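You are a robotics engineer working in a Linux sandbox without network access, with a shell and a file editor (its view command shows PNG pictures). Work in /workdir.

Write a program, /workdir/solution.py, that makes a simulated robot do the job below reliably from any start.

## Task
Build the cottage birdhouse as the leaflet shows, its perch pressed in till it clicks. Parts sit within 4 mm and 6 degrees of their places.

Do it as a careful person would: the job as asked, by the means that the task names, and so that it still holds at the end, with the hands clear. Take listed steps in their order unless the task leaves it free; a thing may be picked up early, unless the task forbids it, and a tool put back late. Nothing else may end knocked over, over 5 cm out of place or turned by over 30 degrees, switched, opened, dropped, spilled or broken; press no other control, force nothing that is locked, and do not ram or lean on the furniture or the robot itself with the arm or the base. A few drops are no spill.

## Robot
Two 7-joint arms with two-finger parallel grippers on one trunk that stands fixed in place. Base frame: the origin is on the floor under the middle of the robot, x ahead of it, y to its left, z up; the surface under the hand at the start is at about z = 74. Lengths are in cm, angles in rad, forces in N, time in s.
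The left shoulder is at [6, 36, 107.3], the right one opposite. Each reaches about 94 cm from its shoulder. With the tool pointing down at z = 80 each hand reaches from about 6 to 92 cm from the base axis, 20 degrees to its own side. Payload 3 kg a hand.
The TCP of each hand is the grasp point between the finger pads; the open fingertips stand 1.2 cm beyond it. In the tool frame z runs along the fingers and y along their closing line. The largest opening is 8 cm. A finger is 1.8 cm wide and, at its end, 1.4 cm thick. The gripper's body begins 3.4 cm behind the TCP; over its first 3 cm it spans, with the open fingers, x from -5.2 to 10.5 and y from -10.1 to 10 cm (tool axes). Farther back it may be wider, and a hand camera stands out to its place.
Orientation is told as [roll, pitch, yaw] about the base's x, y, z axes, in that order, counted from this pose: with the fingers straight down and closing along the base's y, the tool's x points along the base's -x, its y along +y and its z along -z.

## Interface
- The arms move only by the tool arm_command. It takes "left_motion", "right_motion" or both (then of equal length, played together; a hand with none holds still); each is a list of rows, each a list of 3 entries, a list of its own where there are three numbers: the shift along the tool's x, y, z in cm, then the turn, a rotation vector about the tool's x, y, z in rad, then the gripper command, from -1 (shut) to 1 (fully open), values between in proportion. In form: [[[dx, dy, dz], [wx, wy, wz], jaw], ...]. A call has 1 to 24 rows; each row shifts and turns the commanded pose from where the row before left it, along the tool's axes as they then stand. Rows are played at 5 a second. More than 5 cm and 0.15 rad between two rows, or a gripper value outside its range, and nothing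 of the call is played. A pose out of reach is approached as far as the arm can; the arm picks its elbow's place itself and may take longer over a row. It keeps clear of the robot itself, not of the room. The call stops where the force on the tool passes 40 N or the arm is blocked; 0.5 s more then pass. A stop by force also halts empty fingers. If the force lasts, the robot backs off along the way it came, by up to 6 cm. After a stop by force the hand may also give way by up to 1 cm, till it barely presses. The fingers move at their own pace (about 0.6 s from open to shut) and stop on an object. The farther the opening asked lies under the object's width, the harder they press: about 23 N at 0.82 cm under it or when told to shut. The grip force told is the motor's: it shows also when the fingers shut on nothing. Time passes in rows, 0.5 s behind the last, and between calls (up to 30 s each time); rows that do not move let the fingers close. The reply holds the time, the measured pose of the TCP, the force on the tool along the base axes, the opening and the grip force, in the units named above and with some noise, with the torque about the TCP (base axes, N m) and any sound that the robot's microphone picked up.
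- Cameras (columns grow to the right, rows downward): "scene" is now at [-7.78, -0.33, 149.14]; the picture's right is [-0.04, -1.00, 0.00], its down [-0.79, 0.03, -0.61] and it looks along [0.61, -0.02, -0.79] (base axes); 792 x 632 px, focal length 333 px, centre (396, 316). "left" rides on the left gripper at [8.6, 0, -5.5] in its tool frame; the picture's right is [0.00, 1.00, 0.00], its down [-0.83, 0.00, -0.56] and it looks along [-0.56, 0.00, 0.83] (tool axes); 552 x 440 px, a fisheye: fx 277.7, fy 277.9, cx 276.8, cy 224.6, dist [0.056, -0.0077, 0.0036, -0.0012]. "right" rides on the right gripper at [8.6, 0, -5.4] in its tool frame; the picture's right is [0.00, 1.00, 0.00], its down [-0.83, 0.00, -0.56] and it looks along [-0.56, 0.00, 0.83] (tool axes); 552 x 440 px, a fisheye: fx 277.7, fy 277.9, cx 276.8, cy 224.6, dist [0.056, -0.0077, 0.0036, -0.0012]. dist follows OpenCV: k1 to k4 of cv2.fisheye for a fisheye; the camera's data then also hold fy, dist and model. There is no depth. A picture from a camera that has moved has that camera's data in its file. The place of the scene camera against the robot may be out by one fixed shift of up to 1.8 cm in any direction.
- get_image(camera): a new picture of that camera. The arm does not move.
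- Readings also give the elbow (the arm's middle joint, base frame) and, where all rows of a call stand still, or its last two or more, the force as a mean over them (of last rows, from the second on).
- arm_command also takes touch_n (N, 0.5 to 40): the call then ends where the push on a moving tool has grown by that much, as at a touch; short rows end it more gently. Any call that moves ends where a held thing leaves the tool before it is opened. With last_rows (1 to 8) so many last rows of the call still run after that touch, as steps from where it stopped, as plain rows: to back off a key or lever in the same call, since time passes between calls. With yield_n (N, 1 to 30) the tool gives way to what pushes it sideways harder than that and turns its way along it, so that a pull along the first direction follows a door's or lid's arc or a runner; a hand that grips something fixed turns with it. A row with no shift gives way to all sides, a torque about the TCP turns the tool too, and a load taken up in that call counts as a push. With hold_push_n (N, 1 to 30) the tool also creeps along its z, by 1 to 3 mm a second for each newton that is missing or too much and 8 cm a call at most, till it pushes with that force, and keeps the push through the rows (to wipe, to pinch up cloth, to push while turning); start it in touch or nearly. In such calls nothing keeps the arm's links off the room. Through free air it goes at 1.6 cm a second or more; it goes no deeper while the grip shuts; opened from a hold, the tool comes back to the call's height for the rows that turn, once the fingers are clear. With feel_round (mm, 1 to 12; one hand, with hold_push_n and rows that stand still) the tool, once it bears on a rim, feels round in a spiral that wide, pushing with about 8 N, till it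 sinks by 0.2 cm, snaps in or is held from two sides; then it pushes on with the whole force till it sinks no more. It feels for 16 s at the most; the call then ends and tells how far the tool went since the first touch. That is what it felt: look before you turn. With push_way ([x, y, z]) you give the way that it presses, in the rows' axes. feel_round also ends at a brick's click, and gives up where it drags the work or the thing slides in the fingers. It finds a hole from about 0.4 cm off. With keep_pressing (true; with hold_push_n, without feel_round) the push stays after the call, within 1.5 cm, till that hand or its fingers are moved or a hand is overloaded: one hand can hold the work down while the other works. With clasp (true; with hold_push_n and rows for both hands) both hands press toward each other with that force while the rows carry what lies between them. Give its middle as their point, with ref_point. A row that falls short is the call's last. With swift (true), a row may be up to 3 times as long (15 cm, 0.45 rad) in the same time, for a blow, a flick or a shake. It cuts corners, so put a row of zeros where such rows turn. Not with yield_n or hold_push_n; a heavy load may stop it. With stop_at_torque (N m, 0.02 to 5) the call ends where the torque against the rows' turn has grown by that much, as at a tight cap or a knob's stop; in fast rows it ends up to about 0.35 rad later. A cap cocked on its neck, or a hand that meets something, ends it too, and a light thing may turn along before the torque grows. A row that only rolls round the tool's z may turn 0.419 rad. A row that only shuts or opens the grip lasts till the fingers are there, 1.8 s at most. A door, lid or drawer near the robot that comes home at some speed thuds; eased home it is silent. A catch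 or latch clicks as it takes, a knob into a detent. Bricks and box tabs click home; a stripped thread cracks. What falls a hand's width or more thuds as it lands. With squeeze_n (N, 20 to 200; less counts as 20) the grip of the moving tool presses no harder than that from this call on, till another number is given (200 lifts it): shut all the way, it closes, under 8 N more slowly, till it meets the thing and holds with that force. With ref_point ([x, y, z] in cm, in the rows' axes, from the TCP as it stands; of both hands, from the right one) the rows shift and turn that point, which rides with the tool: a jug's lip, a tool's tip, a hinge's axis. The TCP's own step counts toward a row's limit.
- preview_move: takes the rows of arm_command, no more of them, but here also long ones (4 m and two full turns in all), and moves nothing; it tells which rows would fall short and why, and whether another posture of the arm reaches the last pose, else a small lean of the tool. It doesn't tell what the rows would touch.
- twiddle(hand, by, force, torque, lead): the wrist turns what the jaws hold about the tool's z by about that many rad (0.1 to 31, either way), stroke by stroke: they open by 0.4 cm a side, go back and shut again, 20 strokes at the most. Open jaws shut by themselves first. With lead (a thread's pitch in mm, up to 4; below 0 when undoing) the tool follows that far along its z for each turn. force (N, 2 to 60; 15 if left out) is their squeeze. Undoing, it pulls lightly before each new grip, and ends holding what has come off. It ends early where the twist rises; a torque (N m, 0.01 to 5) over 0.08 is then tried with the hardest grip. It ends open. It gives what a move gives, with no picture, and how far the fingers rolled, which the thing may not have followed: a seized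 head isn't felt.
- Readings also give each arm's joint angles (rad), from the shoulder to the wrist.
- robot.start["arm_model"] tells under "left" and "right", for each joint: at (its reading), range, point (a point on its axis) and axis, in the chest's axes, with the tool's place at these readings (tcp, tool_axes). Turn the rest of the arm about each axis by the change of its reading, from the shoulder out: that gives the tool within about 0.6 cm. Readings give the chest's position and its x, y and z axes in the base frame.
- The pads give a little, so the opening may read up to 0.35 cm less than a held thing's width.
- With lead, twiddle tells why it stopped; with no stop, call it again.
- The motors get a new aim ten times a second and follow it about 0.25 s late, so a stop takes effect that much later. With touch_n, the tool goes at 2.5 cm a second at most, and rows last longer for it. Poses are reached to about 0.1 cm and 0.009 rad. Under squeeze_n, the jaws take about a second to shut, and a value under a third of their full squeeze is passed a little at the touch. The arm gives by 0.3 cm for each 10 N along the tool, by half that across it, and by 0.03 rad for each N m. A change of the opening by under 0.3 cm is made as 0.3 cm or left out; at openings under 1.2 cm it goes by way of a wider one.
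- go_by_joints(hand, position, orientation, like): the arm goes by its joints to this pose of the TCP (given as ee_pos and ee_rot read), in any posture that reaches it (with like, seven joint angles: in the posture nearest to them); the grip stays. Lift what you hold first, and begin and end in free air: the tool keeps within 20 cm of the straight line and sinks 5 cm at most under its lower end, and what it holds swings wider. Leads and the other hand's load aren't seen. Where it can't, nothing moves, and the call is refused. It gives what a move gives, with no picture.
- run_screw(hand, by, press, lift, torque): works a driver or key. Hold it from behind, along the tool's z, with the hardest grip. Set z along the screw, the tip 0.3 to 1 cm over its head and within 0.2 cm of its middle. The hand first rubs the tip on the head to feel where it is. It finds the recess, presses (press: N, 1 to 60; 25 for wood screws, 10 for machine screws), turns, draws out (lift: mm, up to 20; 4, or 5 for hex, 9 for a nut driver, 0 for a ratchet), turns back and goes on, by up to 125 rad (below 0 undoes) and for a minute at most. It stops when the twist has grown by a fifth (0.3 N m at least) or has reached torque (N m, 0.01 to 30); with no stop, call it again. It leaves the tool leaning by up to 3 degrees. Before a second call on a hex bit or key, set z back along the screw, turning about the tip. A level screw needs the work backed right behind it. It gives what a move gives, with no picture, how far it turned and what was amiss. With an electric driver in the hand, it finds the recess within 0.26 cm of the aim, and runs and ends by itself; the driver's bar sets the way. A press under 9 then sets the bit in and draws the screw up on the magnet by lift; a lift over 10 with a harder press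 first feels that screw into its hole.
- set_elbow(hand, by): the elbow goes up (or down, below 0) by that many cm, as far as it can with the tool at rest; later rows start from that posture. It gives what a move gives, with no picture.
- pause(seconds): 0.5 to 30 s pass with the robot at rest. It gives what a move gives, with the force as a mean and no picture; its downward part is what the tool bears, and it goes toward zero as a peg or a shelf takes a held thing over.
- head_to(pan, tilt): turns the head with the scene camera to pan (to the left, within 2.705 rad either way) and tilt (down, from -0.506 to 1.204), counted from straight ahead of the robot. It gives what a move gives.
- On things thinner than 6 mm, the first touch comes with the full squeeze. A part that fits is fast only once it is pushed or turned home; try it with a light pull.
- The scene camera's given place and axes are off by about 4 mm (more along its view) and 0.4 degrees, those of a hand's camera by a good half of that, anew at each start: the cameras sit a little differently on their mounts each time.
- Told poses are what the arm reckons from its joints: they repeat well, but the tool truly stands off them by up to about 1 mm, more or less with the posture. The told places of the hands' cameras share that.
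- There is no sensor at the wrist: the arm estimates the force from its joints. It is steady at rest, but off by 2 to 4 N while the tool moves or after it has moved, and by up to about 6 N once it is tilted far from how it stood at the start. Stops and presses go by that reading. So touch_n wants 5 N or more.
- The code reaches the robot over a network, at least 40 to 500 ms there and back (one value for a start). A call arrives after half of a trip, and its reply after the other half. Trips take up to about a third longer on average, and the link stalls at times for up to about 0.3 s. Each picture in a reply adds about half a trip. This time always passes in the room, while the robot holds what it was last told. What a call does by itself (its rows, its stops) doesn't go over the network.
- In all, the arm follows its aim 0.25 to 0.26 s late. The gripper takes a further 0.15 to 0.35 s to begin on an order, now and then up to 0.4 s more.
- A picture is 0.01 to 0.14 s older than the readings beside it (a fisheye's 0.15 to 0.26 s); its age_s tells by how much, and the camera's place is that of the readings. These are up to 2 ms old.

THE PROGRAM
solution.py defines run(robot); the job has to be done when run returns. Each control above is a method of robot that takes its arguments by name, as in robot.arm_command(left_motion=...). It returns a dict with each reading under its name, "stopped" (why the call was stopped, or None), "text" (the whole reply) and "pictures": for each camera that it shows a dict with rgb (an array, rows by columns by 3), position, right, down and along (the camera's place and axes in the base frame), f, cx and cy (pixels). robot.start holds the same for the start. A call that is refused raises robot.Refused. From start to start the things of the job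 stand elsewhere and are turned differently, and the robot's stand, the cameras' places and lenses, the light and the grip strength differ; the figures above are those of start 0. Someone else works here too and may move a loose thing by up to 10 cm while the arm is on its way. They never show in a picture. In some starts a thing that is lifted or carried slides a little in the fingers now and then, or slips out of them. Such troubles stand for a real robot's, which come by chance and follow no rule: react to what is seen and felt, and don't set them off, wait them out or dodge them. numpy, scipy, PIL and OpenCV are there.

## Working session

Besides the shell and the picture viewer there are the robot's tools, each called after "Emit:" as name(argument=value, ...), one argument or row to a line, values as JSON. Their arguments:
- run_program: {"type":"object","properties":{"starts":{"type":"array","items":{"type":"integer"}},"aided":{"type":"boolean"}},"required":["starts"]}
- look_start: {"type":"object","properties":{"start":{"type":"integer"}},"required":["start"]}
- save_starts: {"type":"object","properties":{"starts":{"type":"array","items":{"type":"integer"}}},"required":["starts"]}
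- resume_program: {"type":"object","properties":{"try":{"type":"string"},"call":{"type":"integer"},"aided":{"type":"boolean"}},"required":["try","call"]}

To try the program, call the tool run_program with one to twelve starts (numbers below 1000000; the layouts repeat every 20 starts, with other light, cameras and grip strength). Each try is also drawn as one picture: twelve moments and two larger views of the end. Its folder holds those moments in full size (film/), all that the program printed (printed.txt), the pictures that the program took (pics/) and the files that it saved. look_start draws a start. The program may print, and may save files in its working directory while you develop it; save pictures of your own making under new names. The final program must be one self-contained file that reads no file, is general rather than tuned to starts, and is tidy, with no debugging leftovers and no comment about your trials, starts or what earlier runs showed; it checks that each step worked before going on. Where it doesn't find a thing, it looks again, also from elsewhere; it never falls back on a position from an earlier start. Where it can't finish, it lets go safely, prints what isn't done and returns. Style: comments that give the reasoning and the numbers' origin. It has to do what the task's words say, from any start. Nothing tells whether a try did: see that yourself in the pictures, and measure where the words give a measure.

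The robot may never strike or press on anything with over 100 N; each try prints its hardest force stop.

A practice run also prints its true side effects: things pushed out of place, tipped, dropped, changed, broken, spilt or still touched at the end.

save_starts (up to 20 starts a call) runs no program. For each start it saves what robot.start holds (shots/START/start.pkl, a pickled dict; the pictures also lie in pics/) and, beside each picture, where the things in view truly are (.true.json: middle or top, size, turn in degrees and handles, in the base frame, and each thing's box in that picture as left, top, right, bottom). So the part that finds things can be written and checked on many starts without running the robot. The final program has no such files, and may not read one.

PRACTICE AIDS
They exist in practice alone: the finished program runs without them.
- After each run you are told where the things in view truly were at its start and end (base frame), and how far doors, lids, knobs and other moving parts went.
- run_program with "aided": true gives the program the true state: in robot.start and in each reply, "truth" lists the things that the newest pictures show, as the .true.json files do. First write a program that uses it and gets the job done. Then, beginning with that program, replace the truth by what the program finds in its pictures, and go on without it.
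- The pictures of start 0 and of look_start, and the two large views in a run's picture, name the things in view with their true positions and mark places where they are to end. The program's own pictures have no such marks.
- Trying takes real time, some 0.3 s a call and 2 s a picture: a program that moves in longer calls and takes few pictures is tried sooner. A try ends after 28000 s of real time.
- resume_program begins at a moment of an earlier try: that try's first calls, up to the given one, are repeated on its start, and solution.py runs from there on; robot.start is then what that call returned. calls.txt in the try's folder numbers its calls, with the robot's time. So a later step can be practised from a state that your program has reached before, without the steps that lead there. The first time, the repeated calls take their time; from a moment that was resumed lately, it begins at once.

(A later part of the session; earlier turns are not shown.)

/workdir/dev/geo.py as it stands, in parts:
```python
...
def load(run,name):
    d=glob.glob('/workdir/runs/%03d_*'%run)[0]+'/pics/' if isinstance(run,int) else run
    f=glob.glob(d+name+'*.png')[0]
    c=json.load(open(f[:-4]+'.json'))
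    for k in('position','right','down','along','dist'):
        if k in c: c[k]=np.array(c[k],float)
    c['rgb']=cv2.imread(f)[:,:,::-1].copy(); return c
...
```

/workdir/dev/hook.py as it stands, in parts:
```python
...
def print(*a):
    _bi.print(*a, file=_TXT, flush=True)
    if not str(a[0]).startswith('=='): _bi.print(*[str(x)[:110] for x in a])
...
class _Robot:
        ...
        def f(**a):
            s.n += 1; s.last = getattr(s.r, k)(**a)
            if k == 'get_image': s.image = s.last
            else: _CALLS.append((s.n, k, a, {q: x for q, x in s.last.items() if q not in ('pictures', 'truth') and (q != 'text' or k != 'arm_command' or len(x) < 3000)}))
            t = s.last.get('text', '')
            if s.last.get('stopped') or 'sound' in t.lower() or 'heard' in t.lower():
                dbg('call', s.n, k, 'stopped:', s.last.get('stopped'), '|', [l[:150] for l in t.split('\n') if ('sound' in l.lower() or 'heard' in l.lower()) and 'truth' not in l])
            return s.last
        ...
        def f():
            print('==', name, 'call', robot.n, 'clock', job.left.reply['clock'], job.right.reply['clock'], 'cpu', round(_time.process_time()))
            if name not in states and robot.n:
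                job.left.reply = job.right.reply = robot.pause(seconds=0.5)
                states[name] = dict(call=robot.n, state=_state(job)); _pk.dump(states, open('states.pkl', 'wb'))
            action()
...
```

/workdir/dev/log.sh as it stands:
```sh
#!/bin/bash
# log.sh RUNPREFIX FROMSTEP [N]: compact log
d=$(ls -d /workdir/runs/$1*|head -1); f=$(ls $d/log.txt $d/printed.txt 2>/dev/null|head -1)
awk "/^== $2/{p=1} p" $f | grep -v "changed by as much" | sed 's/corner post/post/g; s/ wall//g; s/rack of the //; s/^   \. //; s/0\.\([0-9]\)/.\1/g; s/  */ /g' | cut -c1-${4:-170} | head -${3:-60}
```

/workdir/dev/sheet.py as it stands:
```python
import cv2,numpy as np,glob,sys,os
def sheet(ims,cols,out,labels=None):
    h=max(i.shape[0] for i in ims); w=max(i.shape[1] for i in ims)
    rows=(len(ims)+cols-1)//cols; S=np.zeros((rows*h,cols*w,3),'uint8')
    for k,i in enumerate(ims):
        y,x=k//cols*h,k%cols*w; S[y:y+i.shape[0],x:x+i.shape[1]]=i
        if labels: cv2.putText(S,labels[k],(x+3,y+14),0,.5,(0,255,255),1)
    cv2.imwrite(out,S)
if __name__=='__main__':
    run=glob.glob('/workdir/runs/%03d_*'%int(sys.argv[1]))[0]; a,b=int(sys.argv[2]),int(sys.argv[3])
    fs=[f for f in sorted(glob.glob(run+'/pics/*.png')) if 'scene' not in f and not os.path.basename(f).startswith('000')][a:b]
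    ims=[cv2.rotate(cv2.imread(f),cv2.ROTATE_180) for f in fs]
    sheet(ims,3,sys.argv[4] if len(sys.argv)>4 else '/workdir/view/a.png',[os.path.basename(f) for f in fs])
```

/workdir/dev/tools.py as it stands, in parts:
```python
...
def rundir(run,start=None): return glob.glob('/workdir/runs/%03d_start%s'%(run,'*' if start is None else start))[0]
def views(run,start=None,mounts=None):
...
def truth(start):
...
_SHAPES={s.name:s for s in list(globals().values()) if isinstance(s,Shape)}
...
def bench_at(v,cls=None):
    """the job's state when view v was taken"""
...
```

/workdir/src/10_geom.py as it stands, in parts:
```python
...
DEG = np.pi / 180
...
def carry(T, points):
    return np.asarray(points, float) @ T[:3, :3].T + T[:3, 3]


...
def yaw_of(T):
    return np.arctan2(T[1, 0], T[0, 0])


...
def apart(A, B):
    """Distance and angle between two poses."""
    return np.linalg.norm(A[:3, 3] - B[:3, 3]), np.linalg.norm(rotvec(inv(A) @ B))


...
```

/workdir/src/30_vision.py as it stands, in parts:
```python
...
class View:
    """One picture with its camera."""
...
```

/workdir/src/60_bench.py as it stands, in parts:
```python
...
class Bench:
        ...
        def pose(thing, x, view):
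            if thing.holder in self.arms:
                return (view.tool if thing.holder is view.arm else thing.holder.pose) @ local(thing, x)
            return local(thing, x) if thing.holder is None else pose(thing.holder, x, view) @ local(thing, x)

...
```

View /workdir/view/a.png

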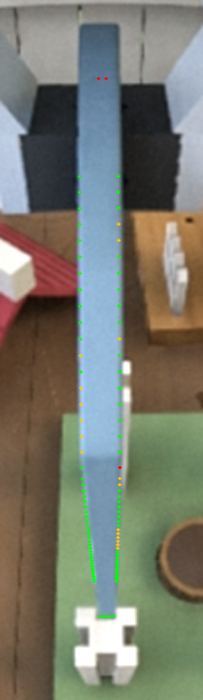

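```bash
cd /workdir && bash dev/log.sh 029_start213 "base" 500 210 | grep -v "^fit\|^line_up\|^rel\|^left -\|^left \.[0-4]" | awk '/^== seed/{s=1} /^== post 2/{s=0} !s' | head -78 | cut -c1-170
```

```text
== base call 11 clock 13.8 15.8 cpu 11
site [53. -1.] -90 ['finch', 'perch']
locate 2 base .39 .91 [1.3] True
calib right [-.157 .036 -.058 .001 .001 -.007 .261 -.043 .086 -.002 -.007 .005] [.38 .34 .36 .36 .41]
base: the views of the right camera do not agree
== base call 33 clock 27.8 78.0 cpu 18
site [53. -1.] -90 ['finch', 'perch']
locate 7 base .39 .91 [1.3] True
calib right [-.145 .106 -.071 .001 .001 -0. .126 -.042 .091 -.002 -.001 .001] [.37 .37 .35 .36 .36 .41]
base: the views of the right camera do not agree
== base call 62 clock 27.8 141.8 cpu 20
site [53. -1.] -90 ['finch', 'perch']
locate 13 base .39 .91 [1.3] True
calib right [-.189 .073 -.023 .001 .001 -.007 .233 -.021 .071 -.002 -.005 .007] [.38 .37 .37 .37 .37 .39]
base: the views of the right camera do not agree
== base call 91 clock 27.8 205.4 cpu 23
site [53. -1.] -90 ['finch', 'perch']
locate 19 base 1.0 .98 [1.98] True
calib right [ .056 .094 -.031 .004 .001 -.005 .182 -.126 .038 -.006 -.003 .005] [1. 1. 1. 1. 1. 1.]
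plan finch right 4.2 1 [ 44.442 -1.359 75.35 ] -87 135
locate 25 finch .04 .0 [0. .04 .03 .01] False
seek finch [26, 27, 28, 29] .91 .95 (array([ 43.4, -21.3, 74.9]), array([-0., 1., -0.]), True)
plan finch right 4.5 1 [ 43.144 -2.277 75.334] -81 135
locate 30 finch .82 .97 [1.79 1.03 1.05 1.24] True
width finch 4.69 [-.6 1.7 .2] 28.0
call 156 arm_command stopped: stopped in row 11 (right hand): the held thing left the tool; the commanded pose is now the measured one | []
base: the finch has slipped out of the fingers
seek finch [31, 32, 33, 34] .92 .95 (array([ 49.2, -21.2, 74.9]), array([0., 1., 0.]), True)
== base call 174 clock 27.8 39.0 cpu 41
site [53. -1.] -90 ['perch']
plan perch right 2.1 0 [54.237 -9.811 75.381] 146 90
locate 35 perch .73 .9 [1.15 1.63 1.29] True
plan perch right 2.3 1 [53.401 -9.882 75.381] 152 0
locate 36 perch .76 .91 [1.67 1.51 1.61] True
width perch 1.17 [0. 2.7 3.3] 28.2
locate 37 perch .72 .61 [1.33 1.25 1.3 ] True
plan base right 2.0 0 [71.091 -9.872 76.207] 155 90
locate 38 base 1.0 .93 [1.93] True
width base 6.56 [-.6 1.6 .5] 27.9
locate 39 base 1.0 .92 [1.92] True
== post 2 call 395 clock 88.2 762.7 cpu 59
plan post left .8 0 [6.596 36.149 85.18 ] -1 -90
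locate 69 post .97 .78 [1.79] True
width post 2.19 [-.3 1.5 .2] 28.1
call 410 arm_command stopped: stopped in row 6 (left hand): the held thing left the tool; the commanded pose is now the measured one | []
post 2: the post has slipped out of the fingers
seek post [70, 71, 72, 73] .93 .94 (array([6.5, .1, 79.3]), array([-.89, -0. , .45]), False)
== post 2 call 430 clock 928.2 958.8 cpu 66
plan post right 2.7 0 [6.545 -.742 8.532] 90 0
locate 74 post .97 .96 [1.93 1.78] True
width post 2.12 [-.2 1. 2.4] 27.4
locate 75 post .86 .97 [1.83 1.65] True
plan post right 1.1 0 [ 67.628 -17.957 75.84 ] -1 45
locate 76 post .92 .98 [1.9 1.73] True
width post 2.14 [.3 2. .7] 27.5
locate 77 post .88 .97 [1.85 1.56] True
plan post right 7.0 0 [ 65.831 -21.004 75.619] -136 90
locate 78 post .89 .96 [1.85 1.68] True
== post 2 call 482 clock 928.2 1099.5 cpu 80
plan post right 1.0 0 [ 65.841 -21.042 75.625] -136 90
locate 79 post .9 .96 [1.87 1.72] True
== post 2 call 495 clock 928.2 1134.0 cpu 81
plan post right 13.0 0 [ 65.851 -21.06 75.625] -136 90
locate 80 post .99 .97 [1.96 1.73] True
== post 2 call 508 clock 928.2 1169.5 cpu 82
plan post right 16.0 0 [ 65.84 -21.092 75.622] -136 90
locate 81 post .9 .96 [1.87 1.7 ] True
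width post 2.19 [-4.3 4.4 4.8] 27.9
locate 82 post .93 .79 [1.73 1.6 ] True
plan post right 1.0 0 [ 71.889 -17.806 84.277] 0 90
locate 83 post .98 .96 [1.95 1.78] True
width post 2.19 [-.8 1. 1.2] 28.0
locate 86 post .98 .86 [1.85] True
== post 3 call 560 clock 928.2 1295.0 cpu 85
plan post left .8 0 [66.378 36.069 85.176] -1 -90
locate 87 post .96 .77 [1.77] True
width post 2.19 [-1.7 1.9 1.5] 28.2
locate 91 post .99 .94 [1.94] True
```

```bash
cd /workdir && cat > /tmp/d.py <<'EOF'
exec(open('/workdir/dev/tools.py').read())
def dbg(*a): pass
V=views(29,213)
for k in (2,7,13,18,19):
    b=bench_at(V[k]); t=[t for t in V[k].log['truth'] if 'base' in t['name']][0]; print(k,b.base.pose[:3,3],round(yaw_of(b.base.pose)/DEG),t['centre'],t['yaw'])
import re
# survey errors on all starts of run 28, 29
for d in sorted(glob.glob('runs/02[89]_*')):
    run,s=int(d[5:8]),int(d.split('start')[1]); st=pickle.load(open(d+'/states.pkl','rb'))['base']['state']; T=truth(s); o=[]
    for n,P,h in st['things']:
        k=n.split()[-1]
        if h is None and k in T and 'rack' not in n:
            sh=_SHAPES[n]; e=np.linalg.norm((carry(P,sh.middle)-carry(T[k][0],sh.middle))[:2]); a=min(apart(P@U,T[k][0])[1] for U in sh.turns) if len(sh.turns)<12 else 0
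            if e>.6 or a>.15: o.append(f'{k} {e:.1f} {a/DEG:.0f}')
    print(s,*o,end='; ')
EOF
python3 /tmp/d.py;  bash dev/log.sh 029_start213 "gable" 500 210 | grep -v "^fit [0-9]* | base\|^rel" | head -30 | cut -c1-150
```

```text
2 [74.373 -7.414 76.2  ] -24 [72.4, -7.3, 75.1] -25.0
7 [73.999 -7.907 76.203] -25 [72.4, -7.3, 75.1] -25.0
13 [73.953 -7.921 76.204] -25 [72.4, -7.3, 75.1] -25.0
18 [73.953 -7.921 76.204] -25 [72.4, -7.3, 75.1] -25.0
19 [73.894 -7.87  76.201] -25 [72.4, -7.3, 75.1] -25.0
107; 109 base 0.7 0 finch 0.6 0 perch 0.7 2; 110; 112 base 0.6 0 perch 1.1 179; 117 perch 0.7 1; 122; 200 perch 0.9 177; 201 perch 0.4 179; 203 roof 0.6 1 finch 0.8 0 perch 0.7 178; 204 base 1.0 0 roof 0.8 1 finch 1.2 3 perch 0.9 179; 205 roof 0.7 1 perch 0.6 180; 206 perch 0.2 180; 208 base 1.0 0 roof 1.2 0 finch 0.9 0 perch 2.0 8; 211 plug 0.8 0; 213 base 2.0 1 roof 2.6 1 cake 2.4 0 plug 2.3 0 perch 0.6 172; 214 roof 0.6 0 finch 0.7 1 perch 0.4 178; 215 base 1.1 1 roof 1.6 1 cake 1.4 0 finch 0.9 0 perch 0.4 179; 216 base 0.6 0 roof 0.9 1 plug 0.8 0; == gable call 618 clock 1414.3 1357.5 cpu 88
plan gable left 1.6 0 [77.08 24.997 88.9 ] -68 -90
fit 96 | rack of thes .19 -.42 -.09 .00 r 0 0 -33
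fit 96 | rack of thes .24 -.29 -.35 -.00 r 0 0 -1 | window .50 .01 -.00 .00 r -1 0 0 | window .42 .04 .01 .00 r -15 1 2 | entrance .35 -.03 -.02 -.00 
locate 96 gable .46 .53 [.24] True
width gable .54 [-.4 -.3 -.2] 28.1
fit 97 | gable .28 -.00 .03 .00 r 3 0 3 | base .99 .00 .00 -.02 r 0 0 0 | post .00 .00 .00 .00 r 0 0 0 | post 1.00 -.01 .00 -.00 r 0 0 -5
fit 98 | gable .35 -.00 .04 .00 r 3 0 5 | base .99 -.00 -.00 -.02 r 0 0 0 | post .00 .00 .00 .00 r 0 0 0 | post 1.00 -.01 .00 -.00 r 0 0 -7
line_up [ .092 -.06 -.101] [-.003 .001 .005]
left 1.71 [-3.1 -.3 -2.5]
fit 99 | gable .31 -.00 -.02 .00 r -1 0 -1 | base .99 -.00 -.00 -.02 r 0 0 0 | post .00 .00 .00 .00 r 0 0 0 | post 1.00 -.01 .00 -.00 r 0 0 -4
line_up [-.085 .02 -.064] [ .001 .008 -.002]
left 1.42 [-2. 2. -2.1]
fit 100 | gable .25 -.00 -.02 .00 r -3 0 1 | base .99 -.00 -.00 -.02 r 0 0 0 | post .00 .00 .00 .00 r 0 0 0 | post 1.00 -.01 .01 -.00 r 0 0 -13
line_up [ .001 -.08 -.062] [-.006 .007 -.009]
fit 101 | gable .28 .00 .01 .00 r 0 0 1 | base .99 .00 -.00 -.02 r 0 0 0 | post .00 .00 .00 .00 r 0 0 0 | post 1.00 -.01 .00 -.00 r 0 0 -7
line_up [ .055 -.08 -.022] [-.002 -.001 .008]
left 1.39 [-.3 -.2 -2.4]
fit 102 | gable .27 .00 .01 .00 r 0 0 1 | base .99 -.00 -.00 -.02 r 0 0 0 | post .00 .00 .00 .00 r 0 0 0 | post 1.00 -.01 .00 -.00 r 0 0 -12
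line_up [-.227 .078 -.052] [.003 0. .008]
fit 103 | gable .23 -.00 .01 .00 r -1 0 4 | base .99 .00 -.00 -.02 r 0 0 0 | post .00 .00 .00 .00 r 0 0 0 | post 1.00 -.01 -.00 -.00 r 0 0 -9
gable: the gable does not sit in the fingers as it should
== gable call 662 clock 1498.0 1416.9 cpu 91
fit 104 | gable .25 -.00 .03 .00 r 0 0 4 | base .98 .00 -.00 -.02 r 0 0 0 | post .00 .00 .00 .00 r 0 0 0 | post 1.00 -.01 -.00 -.00 r 0 0 -9
fit 105 | gable .28 -.00 .04 .00 r 1 0 6 | base .99 -.00 -.00 -.02 r 0 0 0 | post .00 .00 .00 .00 r 0 0 0 | post 1.00 -.01 .01 -.00 r 0 0 -7
line_up [-.006 -.072 .002] [-.006 -.001 -.005]
left 1.33 [-1.9 0. .5]
fit 106 | gable .27 -.00 .03 .00 r 0 0 5 | base .99 -.00 -.00 -.02 r 0 0 0 | post .00 .00 .00 .00 r 0 0 0 | post 1.00 -.01 .00 -.00 r 0 0 -5
line_up [-.005 .092 .019] [-.001 0. -.004]
left 1.25 [-2.3 .9 .5]
```

```bash
cd /workdir && cat > dev/t13.py <<'EOF'
# the survey, offline, on the first pictures of runs
exec(open('/workdir/dev/tools.py').read())
def dbg(*a): pass
def first_views(run,s):
    d=rundir(run,s); V=views(run,s)[:2]; f=sorted(f for f in glob.glob(d+'/pics/*scene.png') if '000' not in os.path.basename(f))[0]
    sc=View(load(run,os.path.basename(f)[:-4]) if 0 else dict(json.load(open(f[:-4]+'.json')),rgb=cv2.imread(f)[:,:,::-1]))
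    return sc,V
if __name__=='__main__':
    d=rundir(29,213); print(sorted(os.listdir(d+'/pics'))[:14]); f=sorted(glob.glob(d+'/pics/*scene.json'))[1]; print(open(f).read()[:600])
    for d in sorted(glob.glob('runs/02[89]_*')): print(d[-3:],pickle.load(open(d+'/states.pkl','rb'))['base']['state']['extra']['head_shift'].round(1),end=';')
EOF
python3 dev/t13.py; cat dev/geo.py | head -20; sed -n 1,58p src/30_vision.py
```

```text
['000_left.json', '000_left.png', '000_right.json', '000_right.png', '000_scene.json', '000_scene.png', '009_scene.json', '009_scene.png', '011_left.json', '011_left.png', '013_right.json', '013_right.png', '020_right.json', '020_right.png']
{"position": [-7.02, -0.92, 150.24], "right": [-0.0969, -0.9953, 0.0], "down": [-0.7114, 0.0692, -0.6993], "along": [0.6961, -0.0677, -0.7148], "f": 374.4, "cx": 396.0, "cy": 316.0, "age_s": 0.039}
107 [ 0.2  0.5 -0. ];109 [-1.   0.9 -0.5];110 [-0.1 -0.  -1.3];112 [ 0.   0.8 -0.7];117 [-0.7 -0.8 -2. ];122 [ 0.6  0.3 -1.2];200 [ 0.5 -0.6 -0.4];201 [ 0.2 -0.5 -0.9];203 [-0.5 -1.1 -1.1];204 [-0.1  1.5  0.1];205 [-0.5  0.5 -0.9];206 [ 0.1 -0.3 -0.5];208 [-0.4 -1.4 -1.1];211 [-0.2 -1.4 -0.7];213 [ 1.  -0.4  0.5];214 [-0.2  0.9  0.1];215 [-0.1 -0.1 -0.7];216 [ 0.2 -1.5 -0.8];import numpy as np, cv2, json, glob, os
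from scipy.spatial.transform import Rotation as Rot
def load(run,name):
    d=glob.glob('/workdir/runs/%03d_*'%run)[0]+'/pics/' if isinstance(run,int) else run
    f=glob.glob(d+name+'*.png')[0]
    c=json.load(open(f[:-4]+'.json'))
    for k in('position','right','down','along','dist'):
        if k in c: c[k]=np.array(c[k],float)
    c['rgb']=cv2.imread(f)[:,:,::-1].copy(); return c
def proj(c,P):
    P=np.asarray(P,float)-c['position']
    x,y,z=P@c['right'],P@c['down'],P@c['along']
    if c.get('model')=='fisheye':
        r=np.hypot(x,y)+1e-9; th=np.arctan2(r,z); k=c['dist']; t2=th*th
        s=th*(1+t2*(k[0]+t2*(k[1]+t2*(k[2]+t2*k[3]))))/r
    else: s=1/z
    return np.stack([c['cx']+c['f']*x*s,c['cy']+c.get('fy',c['f'])*y*s],-1)
def Rz(a): return Rot.from_rotvec([0,0,a]).as_matrix()
def rect(c,o,ex,ey,xr,yr,ppc=40,grid=True,gain=1.):
    xs=np.arange(xr[0],xr[1],1/ppc); ys=np.arange(yr[1],yr[0],-1/ppc)

# ------------------------------------------------------------------------------------------------------- pictures

class View:
    """One picture with its camera."""

    def __init__(self, picture):
        self.rgb = picture['rgb'].astype(np.float32)
        self.light = (self.rgb / self.rgb.mean()) ** 2.2           # only in linear light does blur leave edges in place
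        self.focal = np.array([picture['f'], picture.get('fy', picture['f'])])
        self.centre = np.array([picture['cx'], picture['cy']]) - 0.5   # told from the first pixel's corner
        self.dist = picture['dist'] if picture.get('model') == 'fisheye' else None
        self.pose = frame(picture['position'], [picture[k] for k in ('right', 'down', 'along')])
        self.screens = []                    # (shape, pose) of what rides with the camera and blocks its view
        self.arm = self.tool = self.search = None
        self.channels = {}

    def pixels(self, points):
        """Where points, given in the camera's frame, fall in the picture."""
        xy, z = points[..., :2], points[..., 2:]
        if self.dist is None:
            return self.centre + self.focal * xy / np.maximum(z, 1e-3)
        r = np.linalg.norm(xy, axis=-1, keepdims=True) + 1e-9
        angle = np.minimum(np.arctan2(r, z), 1.5)
        return self.centre + self.focal * xy / r * angle * np.polyval([*self.dist[::-1], 1.0], angle ** 2)

    def project(self, points):
        return self.pixels(carry(inv(self.pose), points))

    def sight(self, uv):
        """The direction, in the room, in which a pixel looks."""
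        xy = (uv - self.centre) / self.focal
        if self.dist is not None:
            r = angle = np.linalg.norm(xy) + 1e-9
            for _ in range(5):
                angle = r / np.polyval([*self.dist[::-1], 1.0], angle ** 2)
            xy = xy / r * np.tan(min(angle, 1.5))
        return self.pose[:3, :3] @ unit(np.array([*xy, 1.0]))

    def shows(self, uv, margin=3):
        """Which pixels lie in the picture? A fisheye's corners are black beyond 1.07 rad from its axis."""
        size = np.array(self.rgb.shape[1::-1])
        inside = ((uv >= margin) & (uv < size - 1 - margin)).all(axis=-1)
        if self.dist is not None:
            inside &= np.linalg.norm((uv - self.centre) / self.focal, axis=-1) < 1.1
        return inside

    def channel(self, name):
        if name not in self.channels:
            mixes = {'R': (1, 0, 0), 'G': (0, 1, 0), 'white': (0, 0, 1), 'blue': (-1, 0, 1), 'yellow': (0.5, 0.5, -0.4),
                     'red': (0.6, -1.2, 0), 'warm': (1, -1, 0), 'unblue': (0, 0, -1), 'grey': (0.3, 0.4, 0.3),
                     'dark': (-0.15, -0.2, -0.15)}
            self.channels[name] = self.light @ np.array(mixes[name], np.float32)
        return self.channels[name]


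def sample(image, uv):
    """The image's values at a two-dimensional array of pixel places."""
```

```bash
cd /workdir; ls; wc -l src/*.py; ls dev
```

```text
__pycache__
build.sh
dev
pics
runs
shots
solution.py
src
start0
view
   320 src/10_geom.py
   187 src/20_kit.py
   154 src/30_vision.py
   181 src/40_find.py
   264 src/50_arm.py
   323 src/60_bench.py
   238 src/70_hands.py
   355 src/80_job.py
  2022 total
_cfg.py
cache_leaf0.pkl
cache_leaf1.pkl
cache_leaf10.pkl
cache_leaf11.pkl
cache_leaf12.pkl
cache_leaf13.pkl
cache_leaf14.pkl
cache_leaf15.pkl
cache_leaf16.pkl
cache_leaf17.pkl
cache_leaf18.pkl
cache_leaf19.pkl
cache_leaf2.pkl
cache_leaf3.pkl
cache_leaf4.pkl
cache_leaf5.pkl
cache_leaf6.pkl
cache_leaf7.pkl
cache_leaf8.pkl
cache_leaf9.pkl
dry.sh
e1.py
e2.py
e3.py
e4.py
e5.py
e6.py
e_mu.py
e_slip.py
ed.py
fallen.py
geo.py
held.py
hook.py
lib0.py
log.sh
m6.pkl
mk.py
old_arm.py
sheet.py
sum.sh
summ.py
t1.py
t10.py
t11.py
t12.py
t13.py
t2.py
t3.py
t4.py
t5.py
t6.py
t7.py
t8.py
t9.py
tools.py
```

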